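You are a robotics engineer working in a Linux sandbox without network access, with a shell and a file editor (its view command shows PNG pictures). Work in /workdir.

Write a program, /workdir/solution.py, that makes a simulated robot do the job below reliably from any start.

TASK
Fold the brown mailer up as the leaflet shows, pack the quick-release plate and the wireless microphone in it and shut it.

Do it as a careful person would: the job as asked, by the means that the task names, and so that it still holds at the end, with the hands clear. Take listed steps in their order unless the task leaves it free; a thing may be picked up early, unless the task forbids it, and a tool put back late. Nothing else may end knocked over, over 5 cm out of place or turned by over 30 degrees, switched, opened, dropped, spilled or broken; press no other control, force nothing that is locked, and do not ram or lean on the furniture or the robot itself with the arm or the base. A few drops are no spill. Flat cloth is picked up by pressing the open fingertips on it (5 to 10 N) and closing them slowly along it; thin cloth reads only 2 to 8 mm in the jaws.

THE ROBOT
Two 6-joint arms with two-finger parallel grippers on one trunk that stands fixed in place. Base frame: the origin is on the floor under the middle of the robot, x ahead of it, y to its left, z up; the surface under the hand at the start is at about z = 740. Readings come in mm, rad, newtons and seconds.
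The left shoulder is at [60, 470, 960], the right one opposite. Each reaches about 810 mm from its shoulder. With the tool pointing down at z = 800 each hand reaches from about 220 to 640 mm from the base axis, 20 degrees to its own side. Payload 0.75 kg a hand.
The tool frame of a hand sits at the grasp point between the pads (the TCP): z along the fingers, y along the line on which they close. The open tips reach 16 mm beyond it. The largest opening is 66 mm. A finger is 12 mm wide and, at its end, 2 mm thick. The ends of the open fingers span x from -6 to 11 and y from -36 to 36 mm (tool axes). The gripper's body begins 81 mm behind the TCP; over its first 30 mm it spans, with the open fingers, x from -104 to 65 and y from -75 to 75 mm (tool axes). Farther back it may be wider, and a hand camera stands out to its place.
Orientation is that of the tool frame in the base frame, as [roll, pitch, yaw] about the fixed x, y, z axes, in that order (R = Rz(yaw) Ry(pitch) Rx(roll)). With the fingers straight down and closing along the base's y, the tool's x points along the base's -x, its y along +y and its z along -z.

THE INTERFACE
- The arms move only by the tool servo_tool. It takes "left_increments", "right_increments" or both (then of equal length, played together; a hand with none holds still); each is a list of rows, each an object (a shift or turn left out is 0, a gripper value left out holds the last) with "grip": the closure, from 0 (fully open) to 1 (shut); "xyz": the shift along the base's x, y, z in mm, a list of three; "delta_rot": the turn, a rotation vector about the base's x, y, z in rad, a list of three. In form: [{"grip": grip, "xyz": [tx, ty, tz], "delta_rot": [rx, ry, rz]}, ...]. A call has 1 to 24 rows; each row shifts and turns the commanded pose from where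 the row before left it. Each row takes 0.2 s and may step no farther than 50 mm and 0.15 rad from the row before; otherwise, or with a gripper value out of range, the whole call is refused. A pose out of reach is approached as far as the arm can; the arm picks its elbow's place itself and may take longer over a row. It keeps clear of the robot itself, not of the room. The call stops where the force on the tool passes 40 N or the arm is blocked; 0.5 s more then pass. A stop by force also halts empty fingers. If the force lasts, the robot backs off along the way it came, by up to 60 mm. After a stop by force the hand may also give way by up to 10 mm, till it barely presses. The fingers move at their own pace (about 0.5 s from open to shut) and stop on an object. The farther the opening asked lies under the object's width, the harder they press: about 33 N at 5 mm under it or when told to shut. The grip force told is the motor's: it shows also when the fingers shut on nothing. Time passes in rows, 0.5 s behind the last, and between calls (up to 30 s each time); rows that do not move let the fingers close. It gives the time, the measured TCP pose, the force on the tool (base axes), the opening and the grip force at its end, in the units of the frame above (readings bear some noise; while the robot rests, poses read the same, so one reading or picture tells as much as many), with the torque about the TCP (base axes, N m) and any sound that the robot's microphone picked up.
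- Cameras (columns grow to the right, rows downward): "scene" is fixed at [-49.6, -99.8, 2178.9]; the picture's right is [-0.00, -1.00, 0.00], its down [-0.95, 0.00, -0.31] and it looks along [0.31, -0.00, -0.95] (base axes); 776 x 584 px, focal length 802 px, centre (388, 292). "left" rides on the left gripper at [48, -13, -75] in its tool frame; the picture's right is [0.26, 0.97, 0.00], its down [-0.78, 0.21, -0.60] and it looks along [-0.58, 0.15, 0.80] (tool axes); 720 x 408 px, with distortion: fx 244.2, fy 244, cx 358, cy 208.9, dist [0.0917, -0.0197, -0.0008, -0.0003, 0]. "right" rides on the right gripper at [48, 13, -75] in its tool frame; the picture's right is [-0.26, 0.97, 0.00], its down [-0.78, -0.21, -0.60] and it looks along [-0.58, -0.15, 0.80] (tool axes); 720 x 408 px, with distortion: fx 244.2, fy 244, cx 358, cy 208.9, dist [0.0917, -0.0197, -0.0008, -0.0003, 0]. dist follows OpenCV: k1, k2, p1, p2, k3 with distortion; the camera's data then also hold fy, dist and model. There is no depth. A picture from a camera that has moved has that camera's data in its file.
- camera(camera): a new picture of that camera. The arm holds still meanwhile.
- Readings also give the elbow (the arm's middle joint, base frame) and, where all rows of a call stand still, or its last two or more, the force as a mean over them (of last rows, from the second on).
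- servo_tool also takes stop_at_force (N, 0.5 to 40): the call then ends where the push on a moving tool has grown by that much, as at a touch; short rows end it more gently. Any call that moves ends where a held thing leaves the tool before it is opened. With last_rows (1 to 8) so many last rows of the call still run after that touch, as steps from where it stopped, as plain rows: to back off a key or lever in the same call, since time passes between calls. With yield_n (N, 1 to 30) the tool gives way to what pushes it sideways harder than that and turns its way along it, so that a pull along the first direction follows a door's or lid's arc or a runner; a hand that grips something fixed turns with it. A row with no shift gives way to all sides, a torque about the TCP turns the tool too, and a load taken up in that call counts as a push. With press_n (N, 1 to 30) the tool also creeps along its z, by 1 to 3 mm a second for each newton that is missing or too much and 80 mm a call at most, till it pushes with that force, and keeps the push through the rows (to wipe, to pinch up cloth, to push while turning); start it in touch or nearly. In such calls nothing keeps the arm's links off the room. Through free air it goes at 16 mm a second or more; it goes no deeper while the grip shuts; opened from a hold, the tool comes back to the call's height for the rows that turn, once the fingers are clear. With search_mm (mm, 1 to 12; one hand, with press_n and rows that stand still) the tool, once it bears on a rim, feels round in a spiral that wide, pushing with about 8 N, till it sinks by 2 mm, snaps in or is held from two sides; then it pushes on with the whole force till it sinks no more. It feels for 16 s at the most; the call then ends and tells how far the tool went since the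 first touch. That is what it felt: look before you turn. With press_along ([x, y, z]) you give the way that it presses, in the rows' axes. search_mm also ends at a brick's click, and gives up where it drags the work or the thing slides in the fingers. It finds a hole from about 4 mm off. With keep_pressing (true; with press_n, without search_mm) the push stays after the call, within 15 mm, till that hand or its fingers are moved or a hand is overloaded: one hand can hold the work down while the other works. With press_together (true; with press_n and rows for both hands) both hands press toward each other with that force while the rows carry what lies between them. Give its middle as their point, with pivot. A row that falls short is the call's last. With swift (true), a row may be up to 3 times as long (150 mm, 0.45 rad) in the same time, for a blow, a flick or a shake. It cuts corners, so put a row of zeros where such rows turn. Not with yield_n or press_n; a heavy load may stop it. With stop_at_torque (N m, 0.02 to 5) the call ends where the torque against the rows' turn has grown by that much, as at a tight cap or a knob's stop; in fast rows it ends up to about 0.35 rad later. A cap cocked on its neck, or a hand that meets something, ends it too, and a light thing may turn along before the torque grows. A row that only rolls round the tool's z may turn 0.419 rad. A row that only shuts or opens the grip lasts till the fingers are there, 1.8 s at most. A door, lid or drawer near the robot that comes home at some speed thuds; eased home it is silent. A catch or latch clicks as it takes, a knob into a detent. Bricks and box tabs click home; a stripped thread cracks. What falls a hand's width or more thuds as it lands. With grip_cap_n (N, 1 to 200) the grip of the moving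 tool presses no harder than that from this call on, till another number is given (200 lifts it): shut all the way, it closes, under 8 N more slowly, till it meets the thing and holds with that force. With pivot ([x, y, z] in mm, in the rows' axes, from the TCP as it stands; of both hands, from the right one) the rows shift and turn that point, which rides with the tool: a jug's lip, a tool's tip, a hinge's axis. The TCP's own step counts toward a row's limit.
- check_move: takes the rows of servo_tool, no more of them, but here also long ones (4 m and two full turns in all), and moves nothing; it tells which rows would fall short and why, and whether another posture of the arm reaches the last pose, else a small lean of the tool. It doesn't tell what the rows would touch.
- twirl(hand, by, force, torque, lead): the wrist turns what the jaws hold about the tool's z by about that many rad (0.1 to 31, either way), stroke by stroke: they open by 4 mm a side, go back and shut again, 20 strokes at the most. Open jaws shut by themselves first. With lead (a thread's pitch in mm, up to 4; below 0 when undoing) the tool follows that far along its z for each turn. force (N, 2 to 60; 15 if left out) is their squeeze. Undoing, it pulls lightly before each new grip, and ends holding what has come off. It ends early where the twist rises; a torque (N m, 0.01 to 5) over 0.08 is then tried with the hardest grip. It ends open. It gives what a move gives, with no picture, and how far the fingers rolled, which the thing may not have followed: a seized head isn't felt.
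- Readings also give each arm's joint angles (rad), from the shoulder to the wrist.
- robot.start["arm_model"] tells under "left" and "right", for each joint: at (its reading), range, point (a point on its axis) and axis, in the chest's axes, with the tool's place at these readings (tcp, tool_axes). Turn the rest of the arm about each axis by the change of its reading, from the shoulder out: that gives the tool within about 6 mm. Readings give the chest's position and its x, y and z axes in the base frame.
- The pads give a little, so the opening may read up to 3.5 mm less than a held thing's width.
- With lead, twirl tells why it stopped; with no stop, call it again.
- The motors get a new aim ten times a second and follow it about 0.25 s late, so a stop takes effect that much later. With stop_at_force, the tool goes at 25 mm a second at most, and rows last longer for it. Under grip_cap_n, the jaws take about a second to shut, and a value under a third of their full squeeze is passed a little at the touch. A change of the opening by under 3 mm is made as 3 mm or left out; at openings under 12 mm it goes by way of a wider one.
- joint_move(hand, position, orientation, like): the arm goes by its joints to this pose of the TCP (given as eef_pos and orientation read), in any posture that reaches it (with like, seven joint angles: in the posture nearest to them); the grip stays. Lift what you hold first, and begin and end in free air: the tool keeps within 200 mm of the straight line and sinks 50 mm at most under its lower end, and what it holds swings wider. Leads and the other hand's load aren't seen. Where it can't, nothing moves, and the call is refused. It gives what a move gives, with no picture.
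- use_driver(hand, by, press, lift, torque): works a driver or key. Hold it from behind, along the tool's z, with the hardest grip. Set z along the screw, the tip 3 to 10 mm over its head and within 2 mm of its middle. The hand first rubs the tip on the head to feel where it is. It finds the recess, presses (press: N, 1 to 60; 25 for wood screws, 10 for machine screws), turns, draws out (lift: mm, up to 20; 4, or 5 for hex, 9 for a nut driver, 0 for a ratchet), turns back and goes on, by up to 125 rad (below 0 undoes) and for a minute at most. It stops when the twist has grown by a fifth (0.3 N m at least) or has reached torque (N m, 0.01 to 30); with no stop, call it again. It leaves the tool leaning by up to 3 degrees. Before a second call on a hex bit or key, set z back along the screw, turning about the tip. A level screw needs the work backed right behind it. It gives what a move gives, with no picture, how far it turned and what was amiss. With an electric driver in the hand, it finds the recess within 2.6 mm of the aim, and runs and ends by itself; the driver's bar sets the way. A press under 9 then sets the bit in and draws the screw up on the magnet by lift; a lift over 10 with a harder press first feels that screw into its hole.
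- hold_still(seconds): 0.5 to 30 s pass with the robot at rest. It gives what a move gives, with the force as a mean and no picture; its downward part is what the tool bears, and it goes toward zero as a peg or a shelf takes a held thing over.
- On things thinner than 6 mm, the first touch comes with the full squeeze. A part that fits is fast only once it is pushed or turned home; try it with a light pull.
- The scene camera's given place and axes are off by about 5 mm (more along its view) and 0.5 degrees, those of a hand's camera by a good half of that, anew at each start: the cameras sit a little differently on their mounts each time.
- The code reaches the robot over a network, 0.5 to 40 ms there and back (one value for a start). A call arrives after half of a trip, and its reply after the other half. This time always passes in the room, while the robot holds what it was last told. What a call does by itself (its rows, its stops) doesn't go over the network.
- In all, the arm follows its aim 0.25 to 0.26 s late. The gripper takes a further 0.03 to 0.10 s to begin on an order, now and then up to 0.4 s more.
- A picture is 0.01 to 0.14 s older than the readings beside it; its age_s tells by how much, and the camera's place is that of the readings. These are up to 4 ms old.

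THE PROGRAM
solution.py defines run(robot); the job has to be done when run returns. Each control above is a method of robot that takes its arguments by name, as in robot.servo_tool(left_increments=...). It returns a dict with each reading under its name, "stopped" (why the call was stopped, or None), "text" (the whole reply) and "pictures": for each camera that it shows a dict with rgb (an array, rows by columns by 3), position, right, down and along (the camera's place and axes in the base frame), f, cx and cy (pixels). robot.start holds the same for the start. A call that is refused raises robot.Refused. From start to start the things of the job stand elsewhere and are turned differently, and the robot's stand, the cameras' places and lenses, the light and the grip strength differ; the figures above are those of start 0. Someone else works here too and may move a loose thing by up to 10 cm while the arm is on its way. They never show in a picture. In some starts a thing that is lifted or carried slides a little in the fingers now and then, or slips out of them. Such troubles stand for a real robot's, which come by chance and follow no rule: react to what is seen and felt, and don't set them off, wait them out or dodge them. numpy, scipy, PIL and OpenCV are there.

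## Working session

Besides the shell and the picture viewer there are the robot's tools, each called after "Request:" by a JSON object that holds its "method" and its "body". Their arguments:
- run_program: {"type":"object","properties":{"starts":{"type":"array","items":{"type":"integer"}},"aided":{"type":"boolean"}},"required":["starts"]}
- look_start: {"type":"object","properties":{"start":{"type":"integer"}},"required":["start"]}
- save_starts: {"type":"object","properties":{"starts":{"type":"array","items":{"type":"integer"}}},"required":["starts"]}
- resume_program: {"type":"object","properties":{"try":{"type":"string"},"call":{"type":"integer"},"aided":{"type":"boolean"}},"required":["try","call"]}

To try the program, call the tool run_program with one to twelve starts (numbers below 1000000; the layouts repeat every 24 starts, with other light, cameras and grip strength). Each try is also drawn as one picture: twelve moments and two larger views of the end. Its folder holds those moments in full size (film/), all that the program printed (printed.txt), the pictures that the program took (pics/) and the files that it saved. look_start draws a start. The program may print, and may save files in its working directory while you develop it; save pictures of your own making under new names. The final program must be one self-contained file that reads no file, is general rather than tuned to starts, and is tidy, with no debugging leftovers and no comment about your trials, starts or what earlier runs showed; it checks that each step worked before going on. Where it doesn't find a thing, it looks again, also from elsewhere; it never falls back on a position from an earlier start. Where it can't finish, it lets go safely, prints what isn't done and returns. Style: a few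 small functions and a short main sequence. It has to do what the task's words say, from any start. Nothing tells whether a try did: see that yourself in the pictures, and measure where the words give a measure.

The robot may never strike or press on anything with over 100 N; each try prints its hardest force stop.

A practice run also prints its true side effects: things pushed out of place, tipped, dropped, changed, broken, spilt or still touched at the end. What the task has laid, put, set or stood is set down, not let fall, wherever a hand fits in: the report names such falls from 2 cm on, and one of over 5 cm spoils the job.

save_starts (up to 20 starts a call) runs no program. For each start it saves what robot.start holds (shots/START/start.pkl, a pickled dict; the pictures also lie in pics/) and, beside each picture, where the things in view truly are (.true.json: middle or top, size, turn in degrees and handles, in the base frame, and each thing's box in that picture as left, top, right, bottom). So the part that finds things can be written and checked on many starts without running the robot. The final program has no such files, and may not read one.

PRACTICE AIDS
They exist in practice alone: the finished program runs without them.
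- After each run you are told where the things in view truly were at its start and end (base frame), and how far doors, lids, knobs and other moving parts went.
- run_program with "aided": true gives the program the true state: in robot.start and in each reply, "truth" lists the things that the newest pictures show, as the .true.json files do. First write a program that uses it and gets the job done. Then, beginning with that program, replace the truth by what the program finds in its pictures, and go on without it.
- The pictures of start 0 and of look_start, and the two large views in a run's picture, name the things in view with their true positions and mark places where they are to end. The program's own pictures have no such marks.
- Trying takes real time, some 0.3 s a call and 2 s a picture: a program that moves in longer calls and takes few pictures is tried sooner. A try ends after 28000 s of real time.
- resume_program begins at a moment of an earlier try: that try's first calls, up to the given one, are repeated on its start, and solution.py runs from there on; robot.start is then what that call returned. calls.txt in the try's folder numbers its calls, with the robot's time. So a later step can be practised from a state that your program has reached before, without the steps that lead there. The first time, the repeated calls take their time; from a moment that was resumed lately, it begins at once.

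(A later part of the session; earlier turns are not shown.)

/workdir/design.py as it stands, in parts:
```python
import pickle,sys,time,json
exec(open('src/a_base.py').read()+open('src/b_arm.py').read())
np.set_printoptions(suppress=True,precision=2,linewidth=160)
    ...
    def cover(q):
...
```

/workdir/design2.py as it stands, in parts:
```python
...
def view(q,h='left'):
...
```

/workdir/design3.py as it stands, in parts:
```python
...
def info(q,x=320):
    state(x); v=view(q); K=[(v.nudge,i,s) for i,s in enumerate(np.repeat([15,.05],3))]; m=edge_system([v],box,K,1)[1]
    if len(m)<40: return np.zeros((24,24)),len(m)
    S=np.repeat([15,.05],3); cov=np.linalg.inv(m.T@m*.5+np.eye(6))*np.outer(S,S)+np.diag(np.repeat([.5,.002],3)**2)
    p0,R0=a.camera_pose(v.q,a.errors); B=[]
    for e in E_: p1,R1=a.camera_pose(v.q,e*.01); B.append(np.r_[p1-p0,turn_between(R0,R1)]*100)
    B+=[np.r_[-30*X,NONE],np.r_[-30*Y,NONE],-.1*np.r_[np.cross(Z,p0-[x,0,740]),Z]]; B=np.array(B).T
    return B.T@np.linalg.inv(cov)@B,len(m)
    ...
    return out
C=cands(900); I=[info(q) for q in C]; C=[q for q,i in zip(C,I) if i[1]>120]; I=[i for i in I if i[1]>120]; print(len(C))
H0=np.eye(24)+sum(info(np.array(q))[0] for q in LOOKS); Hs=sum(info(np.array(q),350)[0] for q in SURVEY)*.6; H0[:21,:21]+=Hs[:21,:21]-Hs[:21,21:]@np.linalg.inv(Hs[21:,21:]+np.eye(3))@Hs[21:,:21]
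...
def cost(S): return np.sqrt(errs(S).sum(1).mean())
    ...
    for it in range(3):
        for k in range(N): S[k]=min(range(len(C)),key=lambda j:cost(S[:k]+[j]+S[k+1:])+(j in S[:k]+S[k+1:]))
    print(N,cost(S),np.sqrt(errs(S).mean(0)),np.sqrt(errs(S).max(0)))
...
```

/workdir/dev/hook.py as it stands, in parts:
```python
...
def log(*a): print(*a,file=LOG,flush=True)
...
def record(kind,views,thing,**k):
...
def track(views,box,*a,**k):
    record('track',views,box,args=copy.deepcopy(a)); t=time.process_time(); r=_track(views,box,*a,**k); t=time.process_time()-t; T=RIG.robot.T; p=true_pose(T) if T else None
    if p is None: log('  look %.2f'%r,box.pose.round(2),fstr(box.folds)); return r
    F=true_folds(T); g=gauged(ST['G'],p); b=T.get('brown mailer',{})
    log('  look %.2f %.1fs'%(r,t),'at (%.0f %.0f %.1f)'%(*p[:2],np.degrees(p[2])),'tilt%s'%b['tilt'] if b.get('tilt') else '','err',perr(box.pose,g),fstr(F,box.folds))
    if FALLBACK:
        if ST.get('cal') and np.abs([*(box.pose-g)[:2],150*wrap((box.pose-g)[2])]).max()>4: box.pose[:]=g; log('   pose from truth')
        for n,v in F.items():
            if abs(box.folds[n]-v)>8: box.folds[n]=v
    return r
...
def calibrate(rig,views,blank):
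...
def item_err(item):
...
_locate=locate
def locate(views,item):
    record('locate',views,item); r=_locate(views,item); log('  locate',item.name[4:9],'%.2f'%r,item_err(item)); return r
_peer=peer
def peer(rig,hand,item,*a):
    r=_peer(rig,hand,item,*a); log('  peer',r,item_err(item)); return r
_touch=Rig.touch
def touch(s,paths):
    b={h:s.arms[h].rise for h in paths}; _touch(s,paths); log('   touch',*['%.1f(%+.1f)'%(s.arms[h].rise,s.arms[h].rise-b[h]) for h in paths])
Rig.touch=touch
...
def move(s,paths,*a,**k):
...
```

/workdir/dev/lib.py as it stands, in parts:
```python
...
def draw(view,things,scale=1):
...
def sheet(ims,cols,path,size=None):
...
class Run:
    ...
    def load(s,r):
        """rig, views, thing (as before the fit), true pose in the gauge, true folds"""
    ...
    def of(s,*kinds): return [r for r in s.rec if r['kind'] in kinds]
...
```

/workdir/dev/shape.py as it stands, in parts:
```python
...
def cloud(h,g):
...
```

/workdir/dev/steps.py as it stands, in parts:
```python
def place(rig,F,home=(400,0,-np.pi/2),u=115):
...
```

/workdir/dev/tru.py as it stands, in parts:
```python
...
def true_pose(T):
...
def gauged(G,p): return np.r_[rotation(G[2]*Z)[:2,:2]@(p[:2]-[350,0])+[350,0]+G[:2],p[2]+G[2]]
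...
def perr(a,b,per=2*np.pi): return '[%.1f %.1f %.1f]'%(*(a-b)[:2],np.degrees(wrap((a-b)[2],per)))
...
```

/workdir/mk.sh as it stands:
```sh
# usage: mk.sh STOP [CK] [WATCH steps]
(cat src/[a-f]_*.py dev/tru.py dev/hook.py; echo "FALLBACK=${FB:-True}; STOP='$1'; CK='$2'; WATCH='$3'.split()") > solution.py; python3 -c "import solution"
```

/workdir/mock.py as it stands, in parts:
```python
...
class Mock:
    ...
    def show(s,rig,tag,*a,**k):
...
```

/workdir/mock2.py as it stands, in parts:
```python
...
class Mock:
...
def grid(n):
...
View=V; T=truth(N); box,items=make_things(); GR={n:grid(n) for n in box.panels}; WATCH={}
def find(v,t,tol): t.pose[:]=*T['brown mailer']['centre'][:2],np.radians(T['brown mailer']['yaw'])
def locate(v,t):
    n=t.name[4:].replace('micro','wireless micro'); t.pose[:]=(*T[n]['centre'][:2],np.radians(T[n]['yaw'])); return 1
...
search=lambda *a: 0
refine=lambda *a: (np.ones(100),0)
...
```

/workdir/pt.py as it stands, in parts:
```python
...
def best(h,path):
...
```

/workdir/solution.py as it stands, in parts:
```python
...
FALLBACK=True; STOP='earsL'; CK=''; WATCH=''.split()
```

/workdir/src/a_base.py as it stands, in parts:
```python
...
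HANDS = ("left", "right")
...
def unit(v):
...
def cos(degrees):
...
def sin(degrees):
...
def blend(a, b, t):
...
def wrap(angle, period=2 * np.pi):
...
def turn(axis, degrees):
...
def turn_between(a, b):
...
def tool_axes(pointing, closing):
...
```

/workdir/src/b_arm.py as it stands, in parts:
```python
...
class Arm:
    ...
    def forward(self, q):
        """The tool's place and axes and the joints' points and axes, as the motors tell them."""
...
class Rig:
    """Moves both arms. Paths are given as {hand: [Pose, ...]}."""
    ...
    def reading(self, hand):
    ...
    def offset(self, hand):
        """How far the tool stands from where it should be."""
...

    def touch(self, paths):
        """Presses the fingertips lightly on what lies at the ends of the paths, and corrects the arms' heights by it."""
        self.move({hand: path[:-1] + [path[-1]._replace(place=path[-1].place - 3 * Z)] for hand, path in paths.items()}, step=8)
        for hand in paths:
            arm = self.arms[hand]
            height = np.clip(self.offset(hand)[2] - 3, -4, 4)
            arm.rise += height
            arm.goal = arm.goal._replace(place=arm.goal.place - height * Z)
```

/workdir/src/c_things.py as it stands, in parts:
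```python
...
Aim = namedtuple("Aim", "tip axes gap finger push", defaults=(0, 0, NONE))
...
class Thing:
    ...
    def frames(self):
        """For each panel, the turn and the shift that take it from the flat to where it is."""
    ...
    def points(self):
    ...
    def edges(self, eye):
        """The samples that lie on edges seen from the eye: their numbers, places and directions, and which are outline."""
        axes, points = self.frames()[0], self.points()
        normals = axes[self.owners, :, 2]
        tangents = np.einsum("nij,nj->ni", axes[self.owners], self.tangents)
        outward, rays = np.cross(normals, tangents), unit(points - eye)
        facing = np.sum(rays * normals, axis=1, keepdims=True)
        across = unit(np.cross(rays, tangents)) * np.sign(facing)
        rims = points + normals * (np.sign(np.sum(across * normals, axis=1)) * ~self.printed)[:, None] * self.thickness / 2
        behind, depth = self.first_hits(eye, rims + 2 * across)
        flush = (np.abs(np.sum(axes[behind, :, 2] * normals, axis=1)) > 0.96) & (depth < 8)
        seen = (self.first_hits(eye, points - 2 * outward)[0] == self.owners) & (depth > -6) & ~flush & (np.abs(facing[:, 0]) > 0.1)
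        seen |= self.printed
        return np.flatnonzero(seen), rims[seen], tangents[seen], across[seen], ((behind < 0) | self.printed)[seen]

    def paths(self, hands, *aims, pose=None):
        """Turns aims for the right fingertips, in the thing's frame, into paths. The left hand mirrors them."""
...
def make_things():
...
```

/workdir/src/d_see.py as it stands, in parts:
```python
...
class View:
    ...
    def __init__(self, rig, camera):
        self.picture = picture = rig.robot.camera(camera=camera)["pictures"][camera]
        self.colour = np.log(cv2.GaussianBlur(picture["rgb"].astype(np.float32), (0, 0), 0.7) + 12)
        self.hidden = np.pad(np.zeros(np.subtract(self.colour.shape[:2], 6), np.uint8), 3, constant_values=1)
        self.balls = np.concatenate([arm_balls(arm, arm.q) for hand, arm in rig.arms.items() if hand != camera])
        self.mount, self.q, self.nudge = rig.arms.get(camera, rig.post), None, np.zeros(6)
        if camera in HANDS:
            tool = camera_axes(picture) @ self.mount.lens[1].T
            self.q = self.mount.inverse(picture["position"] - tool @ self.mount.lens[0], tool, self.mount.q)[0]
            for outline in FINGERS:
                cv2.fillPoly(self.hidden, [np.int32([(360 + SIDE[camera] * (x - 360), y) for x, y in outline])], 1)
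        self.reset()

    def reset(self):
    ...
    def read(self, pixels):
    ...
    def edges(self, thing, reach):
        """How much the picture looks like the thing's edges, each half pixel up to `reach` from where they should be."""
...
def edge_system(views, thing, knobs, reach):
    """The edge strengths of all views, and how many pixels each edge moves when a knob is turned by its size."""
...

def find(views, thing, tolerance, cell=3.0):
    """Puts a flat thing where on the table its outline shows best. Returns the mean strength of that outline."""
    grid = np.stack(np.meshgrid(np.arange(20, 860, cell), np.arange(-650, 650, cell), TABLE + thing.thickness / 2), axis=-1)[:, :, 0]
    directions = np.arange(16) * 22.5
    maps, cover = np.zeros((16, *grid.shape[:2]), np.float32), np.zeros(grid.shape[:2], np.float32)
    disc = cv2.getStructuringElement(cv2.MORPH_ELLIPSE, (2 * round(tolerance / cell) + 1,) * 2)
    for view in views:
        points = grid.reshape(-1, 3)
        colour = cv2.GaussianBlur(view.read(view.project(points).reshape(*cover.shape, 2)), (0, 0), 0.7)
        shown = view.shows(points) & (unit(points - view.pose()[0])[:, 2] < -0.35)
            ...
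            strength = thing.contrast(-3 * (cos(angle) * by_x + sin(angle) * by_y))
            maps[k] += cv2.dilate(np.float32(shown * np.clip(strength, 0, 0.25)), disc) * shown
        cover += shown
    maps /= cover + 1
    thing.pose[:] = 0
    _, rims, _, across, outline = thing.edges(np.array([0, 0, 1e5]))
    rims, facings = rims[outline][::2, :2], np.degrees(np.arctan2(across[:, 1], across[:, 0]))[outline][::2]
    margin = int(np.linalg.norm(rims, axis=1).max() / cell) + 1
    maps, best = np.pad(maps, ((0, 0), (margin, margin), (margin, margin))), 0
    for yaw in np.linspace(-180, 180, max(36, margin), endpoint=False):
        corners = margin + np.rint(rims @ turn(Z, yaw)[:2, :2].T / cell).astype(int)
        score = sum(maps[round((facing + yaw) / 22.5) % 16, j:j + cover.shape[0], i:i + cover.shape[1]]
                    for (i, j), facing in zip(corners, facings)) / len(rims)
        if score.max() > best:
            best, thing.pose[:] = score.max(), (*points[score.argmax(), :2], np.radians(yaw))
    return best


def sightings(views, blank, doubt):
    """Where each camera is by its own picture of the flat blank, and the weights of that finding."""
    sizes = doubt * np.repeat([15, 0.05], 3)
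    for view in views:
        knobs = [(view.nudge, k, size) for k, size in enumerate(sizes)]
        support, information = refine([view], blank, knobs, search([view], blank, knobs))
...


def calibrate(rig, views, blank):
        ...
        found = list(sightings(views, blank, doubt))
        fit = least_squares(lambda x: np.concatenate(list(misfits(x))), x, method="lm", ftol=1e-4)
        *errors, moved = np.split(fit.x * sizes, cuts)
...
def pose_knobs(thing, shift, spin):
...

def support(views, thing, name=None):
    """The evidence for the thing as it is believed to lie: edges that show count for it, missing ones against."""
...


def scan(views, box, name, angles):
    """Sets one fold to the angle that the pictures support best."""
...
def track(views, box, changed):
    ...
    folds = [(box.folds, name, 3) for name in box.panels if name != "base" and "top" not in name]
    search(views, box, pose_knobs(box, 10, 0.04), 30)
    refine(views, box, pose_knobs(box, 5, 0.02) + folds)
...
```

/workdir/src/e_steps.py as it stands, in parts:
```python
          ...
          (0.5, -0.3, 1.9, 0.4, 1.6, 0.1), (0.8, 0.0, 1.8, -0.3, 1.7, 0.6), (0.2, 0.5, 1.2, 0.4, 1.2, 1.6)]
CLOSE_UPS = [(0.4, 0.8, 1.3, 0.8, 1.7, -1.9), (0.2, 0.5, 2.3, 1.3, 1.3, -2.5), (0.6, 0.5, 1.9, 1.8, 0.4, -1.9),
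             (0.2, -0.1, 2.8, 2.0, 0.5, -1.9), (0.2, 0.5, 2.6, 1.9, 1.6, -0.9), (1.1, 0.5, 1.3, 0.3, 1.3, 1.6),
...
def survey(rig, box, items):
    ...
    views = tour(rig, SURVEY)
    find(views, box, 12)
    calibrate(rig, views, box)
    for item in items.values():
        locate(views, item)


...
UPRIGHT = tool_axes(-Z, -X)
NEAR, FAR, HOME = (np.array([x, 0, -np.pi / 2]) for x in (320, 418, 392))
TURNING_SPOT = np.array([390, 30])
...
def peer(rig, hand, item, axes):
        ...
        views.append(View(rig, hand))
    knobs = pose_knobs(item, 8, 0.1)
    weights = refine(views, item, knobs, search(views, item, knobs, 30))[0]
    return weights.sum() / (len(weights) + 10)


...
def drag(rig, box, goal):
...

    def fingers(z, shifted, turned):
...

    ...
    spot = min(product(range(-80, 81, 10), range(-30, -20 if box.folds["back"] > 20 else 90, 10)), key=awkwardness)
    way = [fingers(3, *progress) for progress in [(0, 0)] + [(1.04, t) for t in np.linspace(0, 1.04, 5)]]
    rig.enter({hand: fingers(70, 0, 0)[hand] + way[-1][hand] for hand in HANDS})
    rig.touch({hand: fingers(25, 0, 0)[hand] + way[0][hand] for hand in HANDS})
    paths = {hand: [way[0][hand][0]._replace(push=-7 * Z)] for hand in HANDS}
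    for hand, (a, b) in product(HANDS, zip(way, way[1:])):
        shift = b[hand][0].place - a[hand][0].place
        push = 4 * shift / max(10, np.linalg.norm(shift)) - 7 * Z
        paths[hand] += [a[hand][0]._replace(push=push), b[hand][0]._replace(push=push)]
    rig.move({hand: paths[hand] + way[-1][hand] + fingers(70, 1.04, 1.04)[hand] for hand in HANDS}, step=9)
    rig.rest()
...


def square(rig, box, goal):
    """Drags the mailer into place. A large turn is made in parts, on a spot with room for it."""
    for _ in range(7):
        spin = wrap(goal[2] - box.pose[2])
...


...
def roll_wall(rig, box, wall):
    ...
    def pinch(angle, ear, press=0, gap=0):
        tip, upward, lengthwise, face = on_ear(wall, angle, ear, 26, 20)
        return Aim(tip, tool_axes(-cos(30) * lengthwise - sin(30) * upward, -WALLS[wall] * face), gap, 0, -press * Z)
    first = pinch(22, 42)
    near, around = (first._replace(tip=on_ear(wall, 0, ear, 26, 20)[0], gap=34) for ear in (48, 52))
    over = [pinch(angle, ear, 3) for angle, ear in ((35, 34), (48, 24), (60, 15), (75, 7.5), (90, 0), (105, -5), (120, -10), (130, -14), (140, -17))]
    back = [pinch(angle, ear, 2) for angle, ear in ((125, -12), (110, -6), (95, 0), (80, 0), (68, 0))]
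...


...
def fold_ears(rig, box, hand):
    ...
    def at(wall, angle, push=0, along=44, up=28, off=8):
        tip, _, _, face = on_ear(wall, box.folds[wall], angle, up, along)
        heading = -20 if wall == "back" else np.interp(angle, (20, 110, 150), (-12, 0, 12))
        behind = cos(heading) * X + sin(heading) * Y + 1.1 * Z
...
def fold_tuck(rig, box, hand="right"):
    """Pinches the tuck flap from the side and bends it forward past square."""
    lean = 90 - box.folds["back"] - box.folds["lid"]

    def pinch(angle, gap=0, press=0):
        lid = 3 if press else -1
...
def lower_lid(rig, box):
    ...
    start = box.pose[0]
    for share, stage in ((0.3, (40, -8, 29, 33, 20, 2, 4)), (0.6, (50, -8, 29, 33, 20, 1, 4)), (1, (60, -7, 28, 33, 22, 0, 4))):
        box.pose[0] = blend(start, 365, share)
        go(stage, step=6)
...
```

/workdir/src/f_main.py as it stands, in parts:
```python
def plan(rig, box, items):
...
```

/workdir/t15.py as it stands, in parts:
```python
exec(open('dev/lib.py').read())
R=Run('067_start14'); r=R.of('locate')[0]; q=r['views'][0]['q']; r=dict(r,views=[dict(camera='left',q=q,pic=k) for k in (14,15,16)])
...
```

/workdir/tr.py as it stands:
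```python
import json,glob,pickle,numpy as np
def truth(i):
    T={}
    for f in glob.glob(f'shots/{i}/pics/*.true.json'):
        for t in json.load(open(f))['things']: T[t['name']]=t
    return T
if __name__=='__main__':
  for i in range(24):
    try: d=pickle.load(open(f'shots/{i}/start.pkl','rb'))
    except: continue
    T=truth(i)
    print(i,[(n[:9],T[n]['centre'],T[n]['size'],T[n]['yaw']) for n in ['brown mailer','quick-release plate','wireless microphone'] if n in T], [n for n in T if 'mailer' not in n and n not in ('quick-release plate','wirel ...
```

View /workdir/v/a.png

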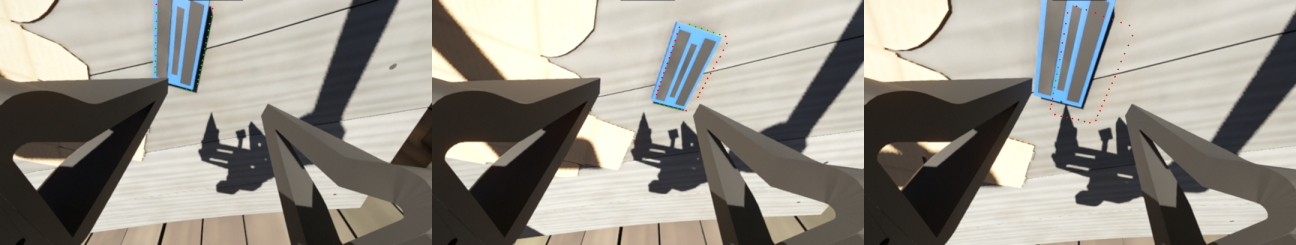

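```bash
cd /workdir && cat > t16.py <<'E'
exec(open('dev/lib.py').read())
def cal(rig,V,box):
    ok=calibrate(rig,V,box); S={id(s[0]):s for s in sightings(V,box,.3)}; out=[]
    for v in V:
        if id(v) in S:
            _,p,R,w=S[id(v)]; m=np.r_[v.calibrated[0]-p,turn_between(R,v.calibrated[1])]; out.append(f"{v.name[0]}{np.sum((w@m)**2):.0f}")
        else: out.append(v.name[0]+'-')
        v.reset(); e=v.edges(box,2); out[-1]+=f"({(e.strength.max(1)>.1).sum() if len(e.pixels) else 0}/{len(e.pixels)})"
    print(' '.join(out)); return ok
for n,k in [a.split(':') for a in sys.argv[1:]]:
    R=Run(n); r=R.of('cal')[int(k)]; rig,V,box,p,_=R.load(r); ok=cal(rig,V,box); print(n,len(ok),perr(box.pose,true_pose(r['T'])))
    for h,a in rig.arms.items(): print('  ',h,a.errors/a.sizes)
sheet([draw(v,[box]) for v in V if v not in ok][:9],3,'v/a.png',(432,245))
E
python3 t16.py 067_start0:0 067_start9:0 067_start6:0 067_start6:1 067_start14:0
```

```text
l1(86/86) l1(113/115) l2(57/58) l0(134/136) l-(0/0) l-(15/15) r1(121/122) r2(147/150) r1(126/126) r1(157/162) r2(51/51) r2(74/74) s2(208/215)
067_start0 11 [2.5 -1.9 0.1]
   left [ 0.1 -0.4  0.1 -0.3 -0.3  0.2  0.4  0.1  0.2  0.2  0.2 -0.8 -0.7 -0.2 -0.2 -0.1  0.6  0.  -0.3 -0.4 -0.1]
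   right [-0.4 -0.   0.1  1.  -0.2  0.5  0.1  0.1  0.3  0.   0.6  0.2  0.5 -0.6 -0.1  0.7 -0.   0.6 -0.2 -1.1  0.1]
l2(61/75) l1(167/177) l5(87/87) l2(149/170) l-(14/15) l1(73/73) r0(46/69) r1(125/139) r2(73/74) r2(132/155) r-(10/10) r1(51/51) s0(208/228)
067_start9 11 [6.5 -2.7 -0.3]
   left [ 0.   0.7 -0.3  0.7 -0.6 -1.  -0.2 -0.5 -0.4  0.3  0.4  0.   0.5  1.  -0.1  0.4  0.3  0.9 -0.3 -0.8  0.1]
   right [ 0.2 -0.  -0.1 -1.  -0.3  1.2  0.2 -0.3  0.2  0.1 -0.   0.3 -0.8  0.3 -0.2 -0.1 -0.7  0.6  0.6 -0.8  0.2]
l4(137/138) l4(128/133) l5(122/126) l3(150/154) l4(111/111) l10(99/106) r0(50/50) r2(80/81) r1(83/84) r1(98/101) r-(0/0) r-(0/0) s1(214/218)
067_start6 11 [1.8 0.8 0.7]
   left [-0.7 -0.3  0.1  1.   0.6  1.2  0.2 -0.1  0.9  0.9  0.4 -0.8 -0.2 -0.1 -0.1 -0.5  0.5 -1.1 -0.3  0.6 -0.2]
   right [ 0.2 -0.4  0.1 -0.  -0.8 -0.9  0.5 -0.2  0.2 -0.4  0.3 -0.3 -0.9  0.9 -0.  -0.3  0.6 -0.1 -1.2 -0.6 -0.2]
l3(137/142) l7(131/165) l-(48/148) l-(190/436) l37(82/122) l5(93/150) l4(170/287) l7(77/118) l7(97/163) l8(126/129) r1(132/138) r3(133/153) r-(62/154) r-(180/454) r20(97/164) r-(102/183) r1(168/284) r29(96/122) r4(121/124) r6(146/149) s1(201/228)
067_start6 14 [5.5 0.2 0.7]
   left [-0.7 -0.3 -0.1  1.   0.7  1.3  0.1  0.2  0.3  0.3  0.4 -0.7 -0.4  0.1  0.5 -0.4  0.2 -1.6 -0.6  0.2 -0.2]
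   right [ 0.2 -0.  -0.1  0.1 -1.  -1.   0.1  0.2  0.1  0.1  0.2 -0.4 -0.5  0.4 -0.4  0.2 -0.3  0.4 -2.  -1.  -0.1]
l52(39/71) l0(70/146) l-(24/54) l0(65/118) l-(6/14) l-(10/48) r3(50/84) r1(143/161) r1(65/65) r2(74/137) r-(16/17) r1(44/44) s0(151/153)
067_start14 8 [4.6 -2.6 -0.5]
   left [ 0.3  0.5 -0.3 -0.6 -0.2 -0.5 -0.  -0.1  0.7 -0.1  0.4 -1.  -0.2  0.5 -0.3 -0.2  0.1  0.2 -0.1 -0.7  0.1]
   right [ 0.2 -0.2  0.1 -1.1 -1.2  0.3  0.2 -0.  -0.2 -0.4 -0.9  0.6 -0.1 -0.1  0.6 -1.  -0.   0.4  0.3 -0.3  0. ]
```

View /workdir/v/a.png

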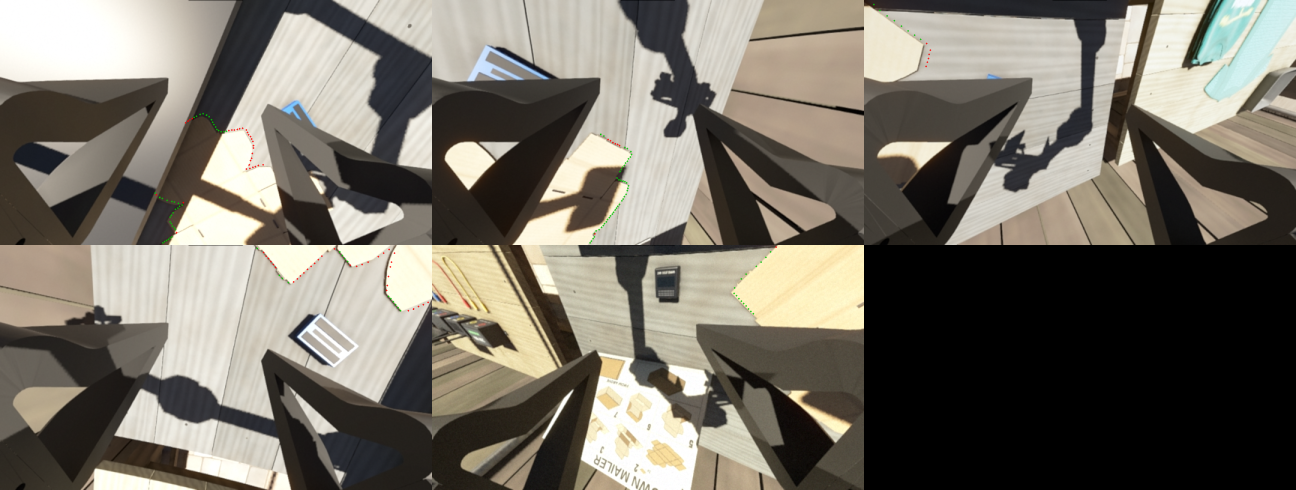

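```bash
cd /workdir && sed -i "s|^sheet(.*|sheet([draw(v,[box]) for v in V if v not in ok][:4],2,'v/a.png',(648,367))|" t16.py && python3 t16.py 067_start6:1 >/dev/null
```

```text
(no output)
```

View /workdir/v/a.png

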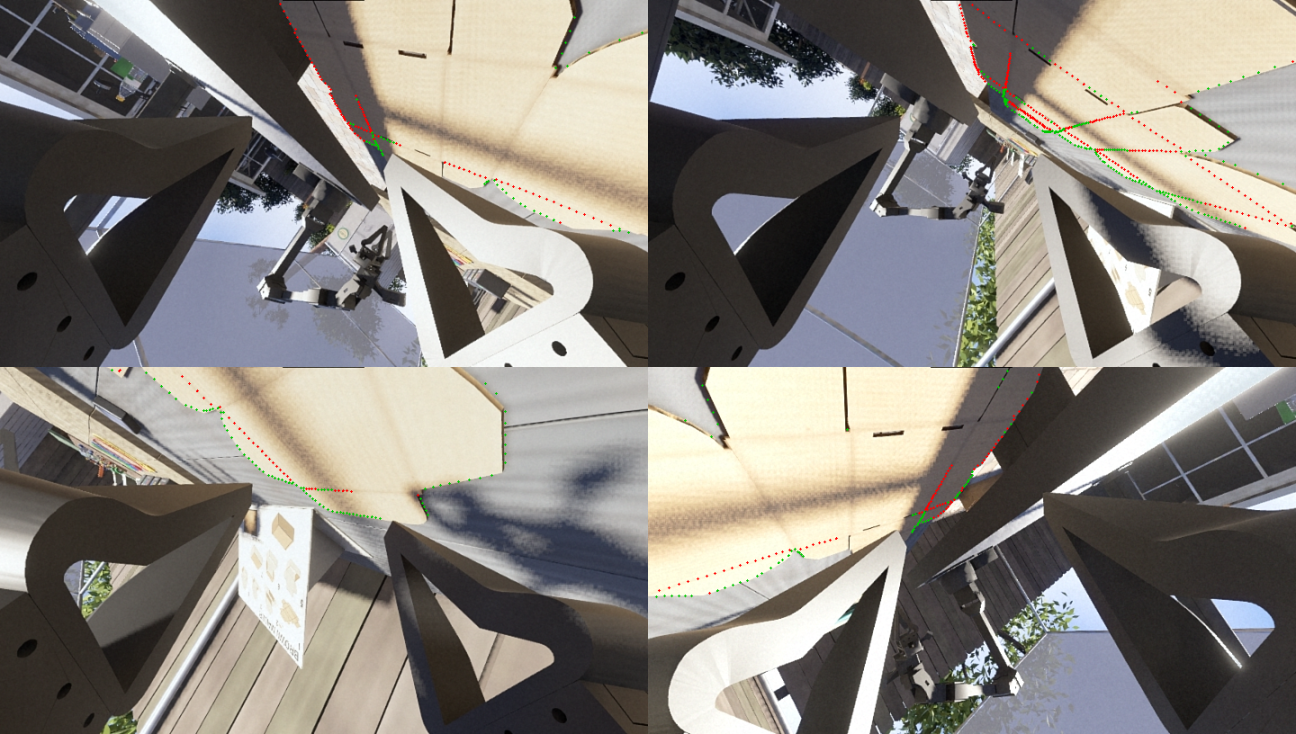

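```bash
cd /workdir && python3 - <<'E'
p='src/c_things.py'; s=open(p).read()
s=s.replace('''        axes, points = self.frames()[0], self.points()
        normals''','''        (axes, origins), points = self.frames(), self.points()
        normals''')
s=s.replace('''        flush = (np.abs(np.sum(axes[behind, :, 2] * normals, axis=1)) > 0.96) & (depth < 8)
''','''        parallel, apart = (np.abs(np.sum(axes[behind, :, 2] * v, axis=1)) for v in (normals, points - origins[behind]))
        flush = (behind >= 0) & (parallel > 0.96) & (apart < 8)
''')
open(p,'w').write(s)
E
cat > t15.py <<'E'
exec(open('dev/lib.py').read())
R=Run('067_start14'); r=R.of('cal')[0]; rig,V,box,p,_=R.load(r); calibrate(rig,V,box)
for k in (1,3):
    v=V[k]; e=v.edges(box,2); print(np.percentile(e.strength.max(1),[10,25,50,75,90]).round(2).tolist())
    for i in np.argsort(e.strength.max(1))[[5,20,40]]:
        line=e.pixels[i]+e.normals[i]*np.arange(-4,5)[:,None]; print(e.pixels[i].round(),'%.2f'%e.strength[i].max(),np.int32(np.exp(v.read(line[None])[0])-12).T.tolist())
sheet([draw(V[k],[box]) for k in (1,3)],2,'v/a.png',(648,367))
E
python3 t15.py
```

```text
[0.02, 0.08, 0.1, 0.16, 0.34]
[243. 391.] 0.01 [[60, 60, 60, 60, 60, 60, 60, 60, 60], [49, 49, 49, 49, 50, 50, 49, 49, 49], [38, 38, 38, 38, 38, 38, 38, 38, 38]]
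[353. 294.] 0.05 [[254, 251, 236, 205, 190, 202, 209, 209, 207], [254, 250, 231, 197, 181, 194, 202, 202, 201], [234, 230, 212, 179, 165, 179, 188, 189, 188]]
[375. 298.] 0.08 [[253, 250, 243, 230, 222, 220, 220, 219, 217], [247, 241, 231, 216, 208, 208, 210, 210, 209], [219, 212, 200, 187, 182, 185, 190, 191, 192]]
[0.07, 0.08, 0.11, 0.21, 0.38]
[361. 264.] 0.06 [[254, 254, 251, 238, 218, 206, 203, 202, 202], [251, 251, 246, 230, 209, 197, 195, 194, 194], [229, 228, 224, 208, 188, 179, 178, 179, 179]]
[340.  60.] 0.08 [[78, 76, 75, 75, 86, 103, 121, 137, 144], [67, 65, 64, 66, 77, 95, 114, 130, 138], [55, 55, 54, 56, 69, 87, 106, 123, 131]]
[361. 131.] 0.09 [[254, 252, 242, 226, 217, 217, 220, 221, 221], [251, 248, 235, 218, 209, 210, 214, 216, 217], [228, 225, 213, 197, 192, 196, 202, 206, 207]]
```

View /workdir/v/a.png

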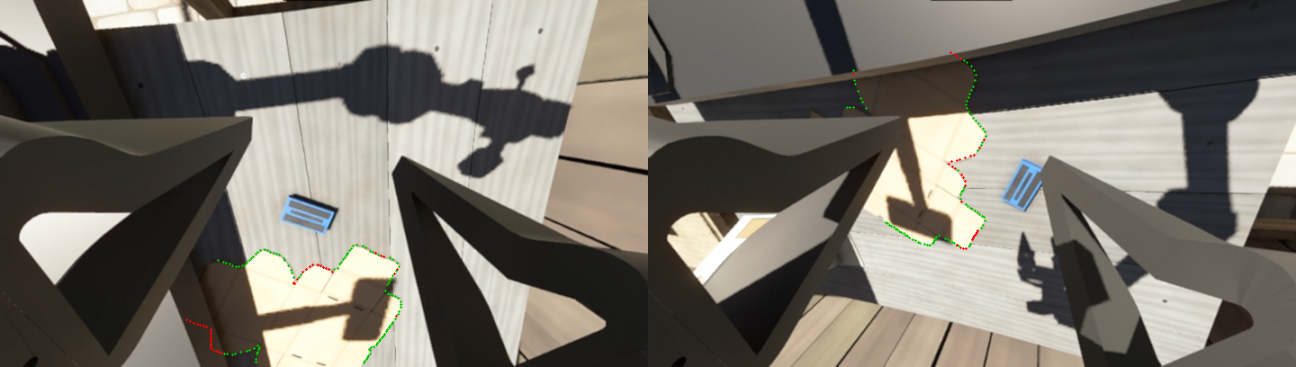

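```bash
cd /workdir && python3 - <<'E'
p='src/d_see.py'; s=open(p).read()
s=s.replace('''        self.colour = np.log(cv2.GaussianBlur(picture["rgb"].astype(np.float32), (0, 0), 0.7) + 12)
''','''        smooth = cv2.GaussianBlur(picture["rgb"].astype(np.float32), (0, 0), 0.7)
        self.colour = 0.9 * np.log(smooth + 12) - 0.3 * np.log(272 - smooth)
''')
open(p,'w').write(s)
E
python3 t16.py 067_start0:0 067_start9:0 067_start6:0 067_start6:1 067_start14:0 | grep -v '^  '
cat > mock3.py <<'E'
exec(open('mock2.py').read().split("if __name__")[0])
def check(now,servo):
    for h,(q,gap) in now.items():
        if not servo: continue
        p,R=rig.arms[h].forward(q)[:2]; c=shape.cloud(h,1-gap/66)[1000::2]@R.T+p; d=np.maximum(c[:,0]-176,c[:,2]-838); f=sys._getframe(4); f=f if f.f_code.co_name not in('go',) else f.f_back; tag=f'{f.f_code.co_name}:{f.f_lineno}'
        lim=rig.arms[h].limits; j=np.minimum(q-lim[:,0],lim[:,1]-q)
        for k,v in (('plat',d.min()),(f'limJ{j.argmin()+1}',j.min()*150),('J5',abs(q[4])*60),('elb',q[2]*35)): RES.setdefault((name,tag,k),{}).setdefault(case,999); RES[name,tag,k][case]=min(RES[name,tag,k][case],v)
RES={}; E=[r['errors'] for f in sorted(glob.glob('runs/*/rec.pkl')) for r in pickle.load(open(f,'rb'))[-1:]][-int(sys.argv[2]):]
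for case,e in enumerate(E):
    rig=Rig(Mock()); box,items=make_things()
    for h in HANDS: rig.arms[h].errors=e[h]
    for name,f in plan(rig,box,items): f()
for k,v in RES.items():
    if min(v.values())<20: print(*k,np.int32(list(v.values())))
E
rm -rf runs/067_start14/rec.bak; time python3 mock3.py 13 4
```

```text
l1(88/88) l2(115/115) l3(60/60) l1(135/136) l-(0/0) l-(15/15) r1(121/121) r2(150/151) r1(124/124) r0(162/162) r2(51/51) r2(74/74) s1(213/216)
067_start0 11 [4.3 -1.6 0.0]
l3(61/75) l1(169/177) l3(87/87) l1(150/170) l-(14/15) l2(73/73) r0(46/69) r1(126/139) r1(73/74) r2(132/155) r-(10/10) r1(51/51) s0(209/228)
067_start9 11 [7.0 -3.1 -0.3]
l4(137/138) l2(133/133) l8(126/126) l2(154/155) l4(110/110) l7(105/106) r0(50/50) r2(81/81) r1(84/84) r1(100/101) r-(0/0) r-(0/0) s0(218/218)
067_start6 11 [2.4 1.2 0.7]
l2(142/142) l22(134/164) l-(39/82) l11(132/167) l35(84/86) l4(76/76) l8(165/209) l9(91/118) l7(138/164) l7(129/129) r3(135/138) r6(135/153) r4(57/89) r5(116/154) r12(92/92) r14(66/66) r2(163/205) r27(106/122) r7(124/124) r6(149/149) s1(208/228)
067_start6 18 [4.1 -0.4 0.7]
l2(64/71) l1(127/148) l0(53/53) l1(110/115) l-(13/13) l2(48/48) r4(75/83) r1(147/163) r2(67/67) r2(129/137) r-(17/17) r1(44/44) s0(151/152)
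067_start14 11 [6.2 -0.8 -0.4]
front roll_wall:906 plat [-3  5 -6  1]
front roll_wall:907 plat [ 0  9 -4  4]
front roll_wall:908 plat [11 21  6 16]
front roll_wall:911 plat [21 29 17 24]
earsR enter:291 plat [ 7 25 15 17]
earsR fold_ears:942 plat [ 8 26 14 17]
earsL enter:291 plat [16 15  5 10]
earsL fold_ears:942 plat [16 14  6 11]
earsL fold_ears:943 J5 [21 21 18 22]
earsL fold_ears:944 J5 [21 21 18 22]
shut shut_lid:1130 plat [ 6 12 10 11]
shut shut_lid:1131 plat [ 8 11 10  9]
shut shut_lid:1134 plat [14 22 20 19]
shut shut_lid:1135 plat [14 22 20 19]
real	0m35.261s
user	0m35.184s
sys	0m0.059s
```

```bash
cd /workdir && cat src/[a-f]_*.py | sed -n '1130,1135p' | cut -c1-150; sed -i "s|for k,v in (('plat',d.min())|for k,v in (('plat'+h[0]+shape.NAMES[(1000+2*d.argmin())//125],d.min())|" mock3.py; python3 mock3.py 13 1 | grep shut
```

```text
    rig.move(both([stop(0, push=2)] * 3, [on_tuck(62, 112, 5, 3), on_tuck(69, 109, 5, 5, along=34), on_tuck(73, 105, 3, 6, along=30)]), step=4)
    rig.move(both([stop(0), stop(25)], [backed(on_tuck(73, 105, along=30), distance) for distance in (12, 60)]), step=8)
    rig.move(both([stop(25, 130)], [on_lid(60, off=30)]), step=20)
    rig.rest("left")
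    rig.move(box.paths("right", on_lid(68), on_lid(80, 10), on_lid(90, 14), on_lid(91, 18)), step=5)
    rig.move(box.paths("right", on_lid(90), on_lid(90, off=80)), step=10)
shut shut_lid:1130 platrrail [11]
shut shut_lid:1131 platrrail [9]
shut shut_lid:1134 platrrail [19]
shut shut_lid:1135 platrrail [19]
```

```bash
cd /workdir && python3 - <<'E'
p='src/d_see.py'; s=open(p).read()
s=s.replace('''def find(views, thing, tolerance, cell=3.0):
    """Puts a flat thing where on the table its outline shows best. Returns the mean strength of that outline."""''','''def places(views, thing, tolerance, count, cell=3.0):
    """The poses, anywhere on the table, at which the outline of a flat thing shows best."""''')
a=s.index('    maps, best = np.pad(maps'); b=s.index('def sightings')
s=s[:a]+'''    maps, yaws = np.pad(maps, ((0, 0), (margin, margin), (margin, margin))), np.linspace(-180, 180, max(36, margin), endpoint=False)
    scores = np.zeros((len(yaws), *cover.shape), np.float32)
    for score, yaw in zip(scores, yaws):
        for (i, j), facing in zip(margin + np.rint(rims @ turn(Z, yaw)[:2, :2].T / cell).astype(int), facings):
            score += maps[round((facing + yaw) / 22.5) % 16, j:j + cover.shape[0], i:i + cover.shape[1]]
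    for _ in range(count):
        k, j, i = np.unravel_index(scores.argmax(), scores.shape)
        scores[:, np.linalg.norm(grid - grid[j, i], axis=2) < 50] = 0
        yield np.r_[grid[j, i, :2], np.radians(yaws[k])]


'''+s[b:]
a=s.index('def locate'); b=s.index('def support')
s=s[:a]+'''def share(weights):
    return weights.sum() / (len(weights) + 10)


def fit(views, thing, shift, spin, others=()):
    """Moves a thing onto its edges near where it is believed to lie. Returns the share of them that show."""
    knobs = pose_knobs(thing, shift, spin)
    search(views, thing, knobs, 30)
    return share(refine(views, thing, pose_knobs(thing, shift / 2, spin / 2) + list(others))[0])


def locate(views, item, avoid):
    """Finds an item anywhere on the table but at the places to avoid. Returns the share of its edges that show."""
    fits = [(0, *item.pose)]
    for pose, quarter in product(places(views, item, 6, 4), range(4)):
        if all(np.linalg.norm((pose - place)[:2]) > 45 for place in avoid):
            item.pose[:] = pose + quarter * np.pi / 2 * Z
            fits.append((fit(views, item, 10, 0.15), *item.pose))
    item.pose[:] = max(fits)[1:]
    return max(fits)[0]


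'''+s[b:]
s=s.replace('def support(views, thing, name=None):','def support(views, thing):')
a=s.index('    search(views, box, pose_knobs(box, 10, 0.04), 30)')
s=s[:a]+'''    if fit(views, box, 12, 0.05, folds) < 0.3:
        box.pose[:] = max((fit(views, box, 12, 0.05), *box.pose) for box.pose[:] in [box.pose.copy(), *places(views, box, 12, 2)])[1:]
    for name in changed:
        scan(views, box, name, np.arange(0, 121, 2.0))
    nudges = [(view.nudge, k, size) for view in views for k, size in enumerate(np.repeat([0.7, 0.002], 3))]
    return share(refine(views, box, pose_knobs(box, 5, 0.02) + folds + nudges)[0])
'''
s=s.replace("        fit = least_squares(","        result = least_squares(").replace("fit.x","result.x").replace("fit.jac","result.jac").replace("fit.fun","result.fun")
open(p,'w').write(s)

p='src/b_arm.py'; s=open(p).read()
a=s.index('    def touch')
s=s[:a]+'''    def touch(self, paths):
        """Feels for what lies at the ends of the paths, and corrects the arms' heights by it."""
        self.move({hand: path[:-1] for hand, path in paths.items()})
        for _ in range(3):
            self.move({hand: [path[-1]._replace(place=path[-1].place - 3 * Z)] for hand, path in paths.items()}, step=8)
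            heights = {hand: np.clip(self.offset(hand)[2] - 3, -4, 4) for hand in paths}
            for hand, height in heights.items():
                arm = self.arms[hand]
                arm.rise += height
                arm.goal = arm.goal._replace(place=arm.goal.place - height * Z)
            if min(heights.values()) > -2:
                return
'''
open(p,'w').write(s)

p='src/e_steps.py'; s=open(p).read()
s=s.replace('''    find(views, box, 12)
    calibrate(rig, views, box)
    for item in items.values():
        locate(views, item)
''','''    box.pose[:], = places(views, box, 12, 1)
    calibrate(rig, views, box)
    locate(views, items["left"], [])
    locate(views, items["right"], [items["left"].pose])
''')
s=s.replace('''    knobs = pose_knobs(item, 8, 0.1)
    weights = refine(views, item, knobs, search(views, item, knobs, 30))[0]
    return weights.sum() / (len(weights) + 10)
''','''    return fit(views, item, 8, 0.1)
''')
s=s.replace("(320, 418, 392)","(320, 432, 395)")
s=s.replace("(1.04, t) for t in np.linspace(0, 1.04, 5)","(1.08, t) for t in np.linspace(0, 1.1, 5)").replace("fingers(70, 1.04, 1.04)","fingers(70, 1.08, 1.1)").replace("push=-7 * Z","push=-10 * Z").replace("4 * shift / max(10, np.linalg.norm(shift)) - 7 * Z","5.5 * shift / max(10, np.linalg.norm(shift)) - 10 * Z").replace("for _ in range(7):","for _ in range(10):")
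s=s.replace("        return Aim(tip, tool_axes(-cos(30) * lengthwise - sin(30) * upward,","        slant = np.interp(angle, (22, 60), (22, 30))\n        return Aim(tip, tool_axes(-cos(slant) * lengthwise - sin(slant) * upward,")
s=s.replace("(-12, 0, 12))","(-6, 0, 12))").replace("blend(start, 365, share)","blend(start, 378, part)").replace("for share, stage in","for part, stage in")
s=s.replace("    over = [","    bend = [").replace("*over)","*bend)")
s=s.replace('''    lean = 90 - box.folds["back"] - box.folds["lid"]

''','')
open(p,'w').write(s)

p='mock2.py'; s=open(p).read()
s=s.replace("def find(v,t,tol): t.pose[:]=*T['brown mailer']['centre'][:2],np.radians(T['brown mailer']['yaw'])","def places(*a): return [(*T['brown mailer']['centre'][:2],np.radians(T['brown mailer']['yaw']))]").replace("def locate(v,t):","def locate(v,t,*a):")
open(p,'w').write(s)

p='dev/hook.py'; s=open(p).read()
s=s.replace('''def locate(views,item):
    record('locate',views,item); r=_locate(views,item); log('  locate',item.name[4:9],'%.2f'%r,item_err(item)); return r''','''def locate(views,item,*a):
    record('locate',views,item,args=copy.deepcopy(a)); r=_locate(views,item,*a); log('  locate',item.name[4:9],'%.2f'%r,item_err(item)); item_fallback(item); return r
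def item_fallback(item):
    t=RIG.robot.T.get(item.name[4:].replace('micro','wireless micro'))
    if t and FALLBACK:
        p=gauged(ST['G'],np.r_[t['centre'][:2],np.radians(t['yaw'])])
        if np.linalg.norm((p-item.pose)[:2])>8: item.pose[:2]=p[:2]; item.pose[2]+=wrap(p[2]-item.pose[2],np.pi); log('   item from truth')
_fit=fit
def fit(views,thing,*a):
    if sys._getframe(1).f_code.co_name=='peer': record('peer',views,thing)
    return _fit(views,thing,*a)''').replace("log('  peer',r,item_err(item)); return r","log('  peer %.2f'%r,item_err(item)); item_fallback(item); return r")
s=s.replace("    if FALLBACK:\n        if ST.get('cal') and np.abs([*(box.pose-g)[:2],150*wrap((box.pose-g)[2])]).max()>4:","    if FALLBACK:\n        if np.abs([*(box.pose-g)[:2],150*wrap((box.pose-g)[2])]).max()>(4 if ST.get('cal') else 10):")
s=s.replace("_touch(s,paths); log(","_touch(s,paths); TOUCH.append((ST['step'],{h:(s.reading(h),paths[h][-1].place[2]) for h in paths})); pickle.dump(TOUCH,open('touch.pkl','wb')); log(").replace("REC=[];","REC=[]; TOUCH=[];")
open(p,'w').write(s)
E
python3 mock2.py 13; python3 mock3.py 13 3; sed -i 's/state(x); v=view(q)/state(x); v=view(q)/; s/i\[1\]>120/i[1]>90/g' design3.py; python3 - <<'E'
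s=open('/workdir/design3.py').read()
s=s.replace("m=edge_system([v],box,K,1)[1]\n","m=edge_system([v],box,K,1)[1]; e=v.edges(box,1); P=box.points()[e.numbers]; d=P-v.pose()[0]; m=m[(-unit(d)[:,2]>.35)&(P[:,0]>240)&(np.linalg.norm(d,axis=1)>130)]\n")
open('/workdir/design3.py','w').write(s)
E
python3 design3.py
```

```text
back lowl=-12 lowr=-12
far l:lid(rail)=-15 l:left wing(dummy)=-21 r:lid(rail)=-15 r:right wing(dummy)=-21
front lowl=-30 lowr=-30
earsR l:front(rail)=6 l:back(rail)=6 lowr=-14 leafr(rail)=-7
earsL r:front(rail)=6 r:back(rail)=6 lowl=-14
sides lowl=-20 l:front(cam)=-10 l:back(rail)=5 lowr=-20 r:front(cam)=-10
wings l:front(cam)=-4 r:front(cam)=-4
lower lowl=11 lowr=11
shut lowl=-18 liml(J2)=0 platr=2 IKl=-2
time 626 calls 346 pics 116
front roll_wall:918 platldummy [28 16 25]
earsL enter:291 platlrail [22 16 18]
earsL fold_ears:954 platlrail [26 17 22]
earsL fold_ears:955 J5 [22 19 22]
earsL fold_ears:956 J5 [22 19 22]
sides lock_side:1015 J5 [19 17 20]
sides lock_side:1016 J5 [19 17 20]
shut shut_lid:1137 limJ2 [11  7  8]
shut shut_lid:1138 limJ2 [18 14 15]
shut shut_lid:1140 limJ2 [18 14 15]
shut shut_lid:1140 platrrail [20 16 14]
shut shut_lid:1141 limJ2 [6 2 3]
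shut shut_lid:1141 platrrail [4 3 3]
shut shut_lid:1142 limJ2 [14 11 11]
shut shut_lid:1142 platrrail [12 11 13]
way True
41
[ 0.3   0.33  1.04 -2.03 -1.38 -1.74] [1.27 1.14 2.47 2.75 1.39 2.34]
188
none 4.4585929812491525
4 1.21621180314174 [0.6  0.71 0.79] [0.84 1.06 1.01]
6 1.000310301115218 [0.5  0.58 0.65] [0.71 0.84 0.81]
8 0.8826754072232874 [0.43 0.51 0.58] [0.65 0.79 0.74]
[1.3 1.7 0.1 1.1 1.3 1.8 0.8 1.6 1.5]
(0.3, 0.5, 1.2, 0.2, 1.7, -2.6) [471.45 301.55 967.04] [-0.3  -0.11 -0.95] [ 0.92  0.22 -0.32] 119
(0.2, 0.5, 2.6, 1.9, 1.6, -0.9) [289.71 230.77 903.65] [ 0.13 -0.99  0.04] [-0.8  -0.08  0.59] 140
(0.3, 0.5, 2.6, 2.0, 1.6, -0.8) [284.55 210.61 904.41] [ 0.13 -0.99  0.05] [-0.74 -0.06  0.67] 151
(0.5, -0.0, 2.3, 1.5, 0.5, -0.5) [373.42 190.03 938.45] [ 0.33 -0.72 -0.61] [-0.94 -0.32 -0.12] 112
(0.2, 0.7, 1.6, 1.1, 1.7, 0.8) [400.63 220.93 901.44] [-0.56 -0.79 -0.25] [-0.11 -0.23  0.97] 108
(1.2, 0.4, 1.8, -0.7, 1.3, 0.6) [309.78 169.38 886.27] [ 0.5   0.43 -0.75] [-0.62  0.79  0.04] 100
(1.2, 0.4, 1.8, -0.7, 0.5, 1.0) [303.16  14.44 874.41] [ 0.47 -0.35 -0.81] [-0.58  0.57 -0.58] 104
(0.6, 1.0, 0.8, 0.9, 1.3, 1.9) [471.29   6.01 875.27] [-0.32 -0.69 -0.64] [ 0.11 -0.7   0.7 ] 98
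```

```bash
cd /workdir && sed -i 's|^rig=Rig(Mock())|Rig.touch=lambda s,p: s.move(p)\nrig=Rig(Mock())|' mock2.py && python3 mock2.py 13; python3 mock3.py 13 3; cat >> design3.py <<'E'
OLD=[(0.4, 0.8, 1.3, 0.8, 1.7, -1.9), (0.2, 0.5, 2.3, 1.3, 1.3, -2.5), (0.6, 0.5, 1.9, 1.8, 0.4, -1.9),(0.2, -0.1, 2.8, 2.0, 0.5, -1.9), (0.2, 0.5, 2.6, 1.9, 1.6, -0.9), (1.1, 0.5, 1.3, 0.3, 1.3, 1.6),(0.6, 0.9, 0.6, 0.7, 1.3, 2.4), (1.2, 0.3, 1.7, -1.0, 1.1, -0.6)]
n=len(I); I+=[info(np.array(q)) for q in OLD]; print('old',cost(range(n,n+8)),[i[1] for i in I[n:]])
E
sed -i 's/(j in S\[:k\]+S\[k+1:\])/any(np.abs(C[j]-C[i]).max()<.7 for i in S[:k]+S[k+1:])/; s/-unit(d)\[:,2\]>.35/-unit(d)[:,2]>.45/; s/i\[1\]>90/i[1]>80/g; s/cands(900)/cands(1500)/' design3.py; python3 design3.py | tail -12
```

```text
back lowl=6 lowr=6
far l:lid(rail)=-5 l:left wing(dummy)=-21 r:lid(rail)=-5 r:right wing(dummy)=-21
front lowl=6 lowr=6
earsR leafr(rail)=14 r:right wing(rail)=-1
earsL l:left wing(rail)=-1
shut liml(J2)=10
time 615 calls 331 pics 116
earsL enter:291 platlrail [24 18 19]
earsL fold_ears:954 platlrail [25 19 21]
earsL fold_ears:955 J5 [21 18 22]
earsL fold_ears:956 J5 [21 19 22]
shut shut_lid:1141 limJ2 [22 18 19]
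6 1.1202511027512962 [0.55 0.59 0.78] [0.75 0.9  1.  ]
8 0.9709705438973615 [0.48 0.5  0.68] [0.65 0.75 0.87]
[0.6 1.5 2.3 0.8 1.2 1.1 1.8 0.8 1.5]
(0.9, 0.7, 1.2, -0.1, 1.4, -0.7) [380.76  97.23 857.94] [-0.02  0.18 -0.98] [0.06 0.98 0.18] 110
(1.2, 0.8, 1.4, -1.6, 1.1, -1.9) [434.19  -1.81 900.74] [ 0.97 -0.03 -0.25] [ 0.12 -0.8   0.59] 100
(0.8, 0.3, 2.0, 0.7, 0.3, 0.3) [368.06  98.24 868.52] [ 0.26 -0.54 -0.8 ] [-0.97 -0.17 -0.19] 88
(0.4, -0.5, 2.4, 1.3, 0.4, 0.1) [ 361.96  261.08 1075.82] [ 0.63 -0.67 -0.4 ] [-0.74 -0.68 -0.02] 89
(0.2, 0.4, 2.3, 2.0, 1.6, -0.3) [388.87 218.2  982.8 ] [ 0.18 -0.96  0.2 ] [-0.67  0.04  0.74] 117
(0.1, 0.2, 2.5, 1.9, 1.3, 0.8) [365.25 256.44 949.35] [ 0.3  -0.95 -0.11] [0.39 0.02 0.92] 112
(1.1, 0.8, 1.0, 0.1, 1.1, 2.4) [314.76 -69.82 865.21] [ 0.03 -0.25 -0.97] [-0.24 -0.94  0.24] 82
(0.6, 1.0, 0.8, 0.9, 1.3, 1.9) [471.29   6.01 875.27] [-0.32 -0.69 -0.64] [ 0.11 -0.7   0.7 ] 98
old 1.5281173827059906 [9, 6, 21, 21, 48, 92, 115, 136]
```

```bash
cd /workdir && python3 - <<'E'
p='src/e_steps.py'; s=open(p).read()
a=s.index('CLOSE_UPS = '); b=s.index('LOOKS = ')
s=s[:a]+'''CLOSE_UPS = [(0.9, 0.7, 1.2, -0.1, 1.4, -0.7), (1.2, 0.8, 1.4, -1.6, 1.1, -1.9), (0.8, 0.3, 2.0, 0.7, 0.3, 0.3),
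             (0.4, -0.5, 2.4, 1.3, 0.4, 0.1), (0.2, 0.4, 2.3, 2.0, 1.6, -0.3), (0.1, 0.2, 2.5, 1.9, 1.3, 0.8),
             (1.1, 0.8, 1.0, 0.1, 1.1, 2.4), (0.6, 1.0, 0.8, 0.9, 1.3, 1.9)]
'''+s[b:]
open(p,'w').write(s)
E
sh mk.sh shut "" ""
```

```text
(no output)
```

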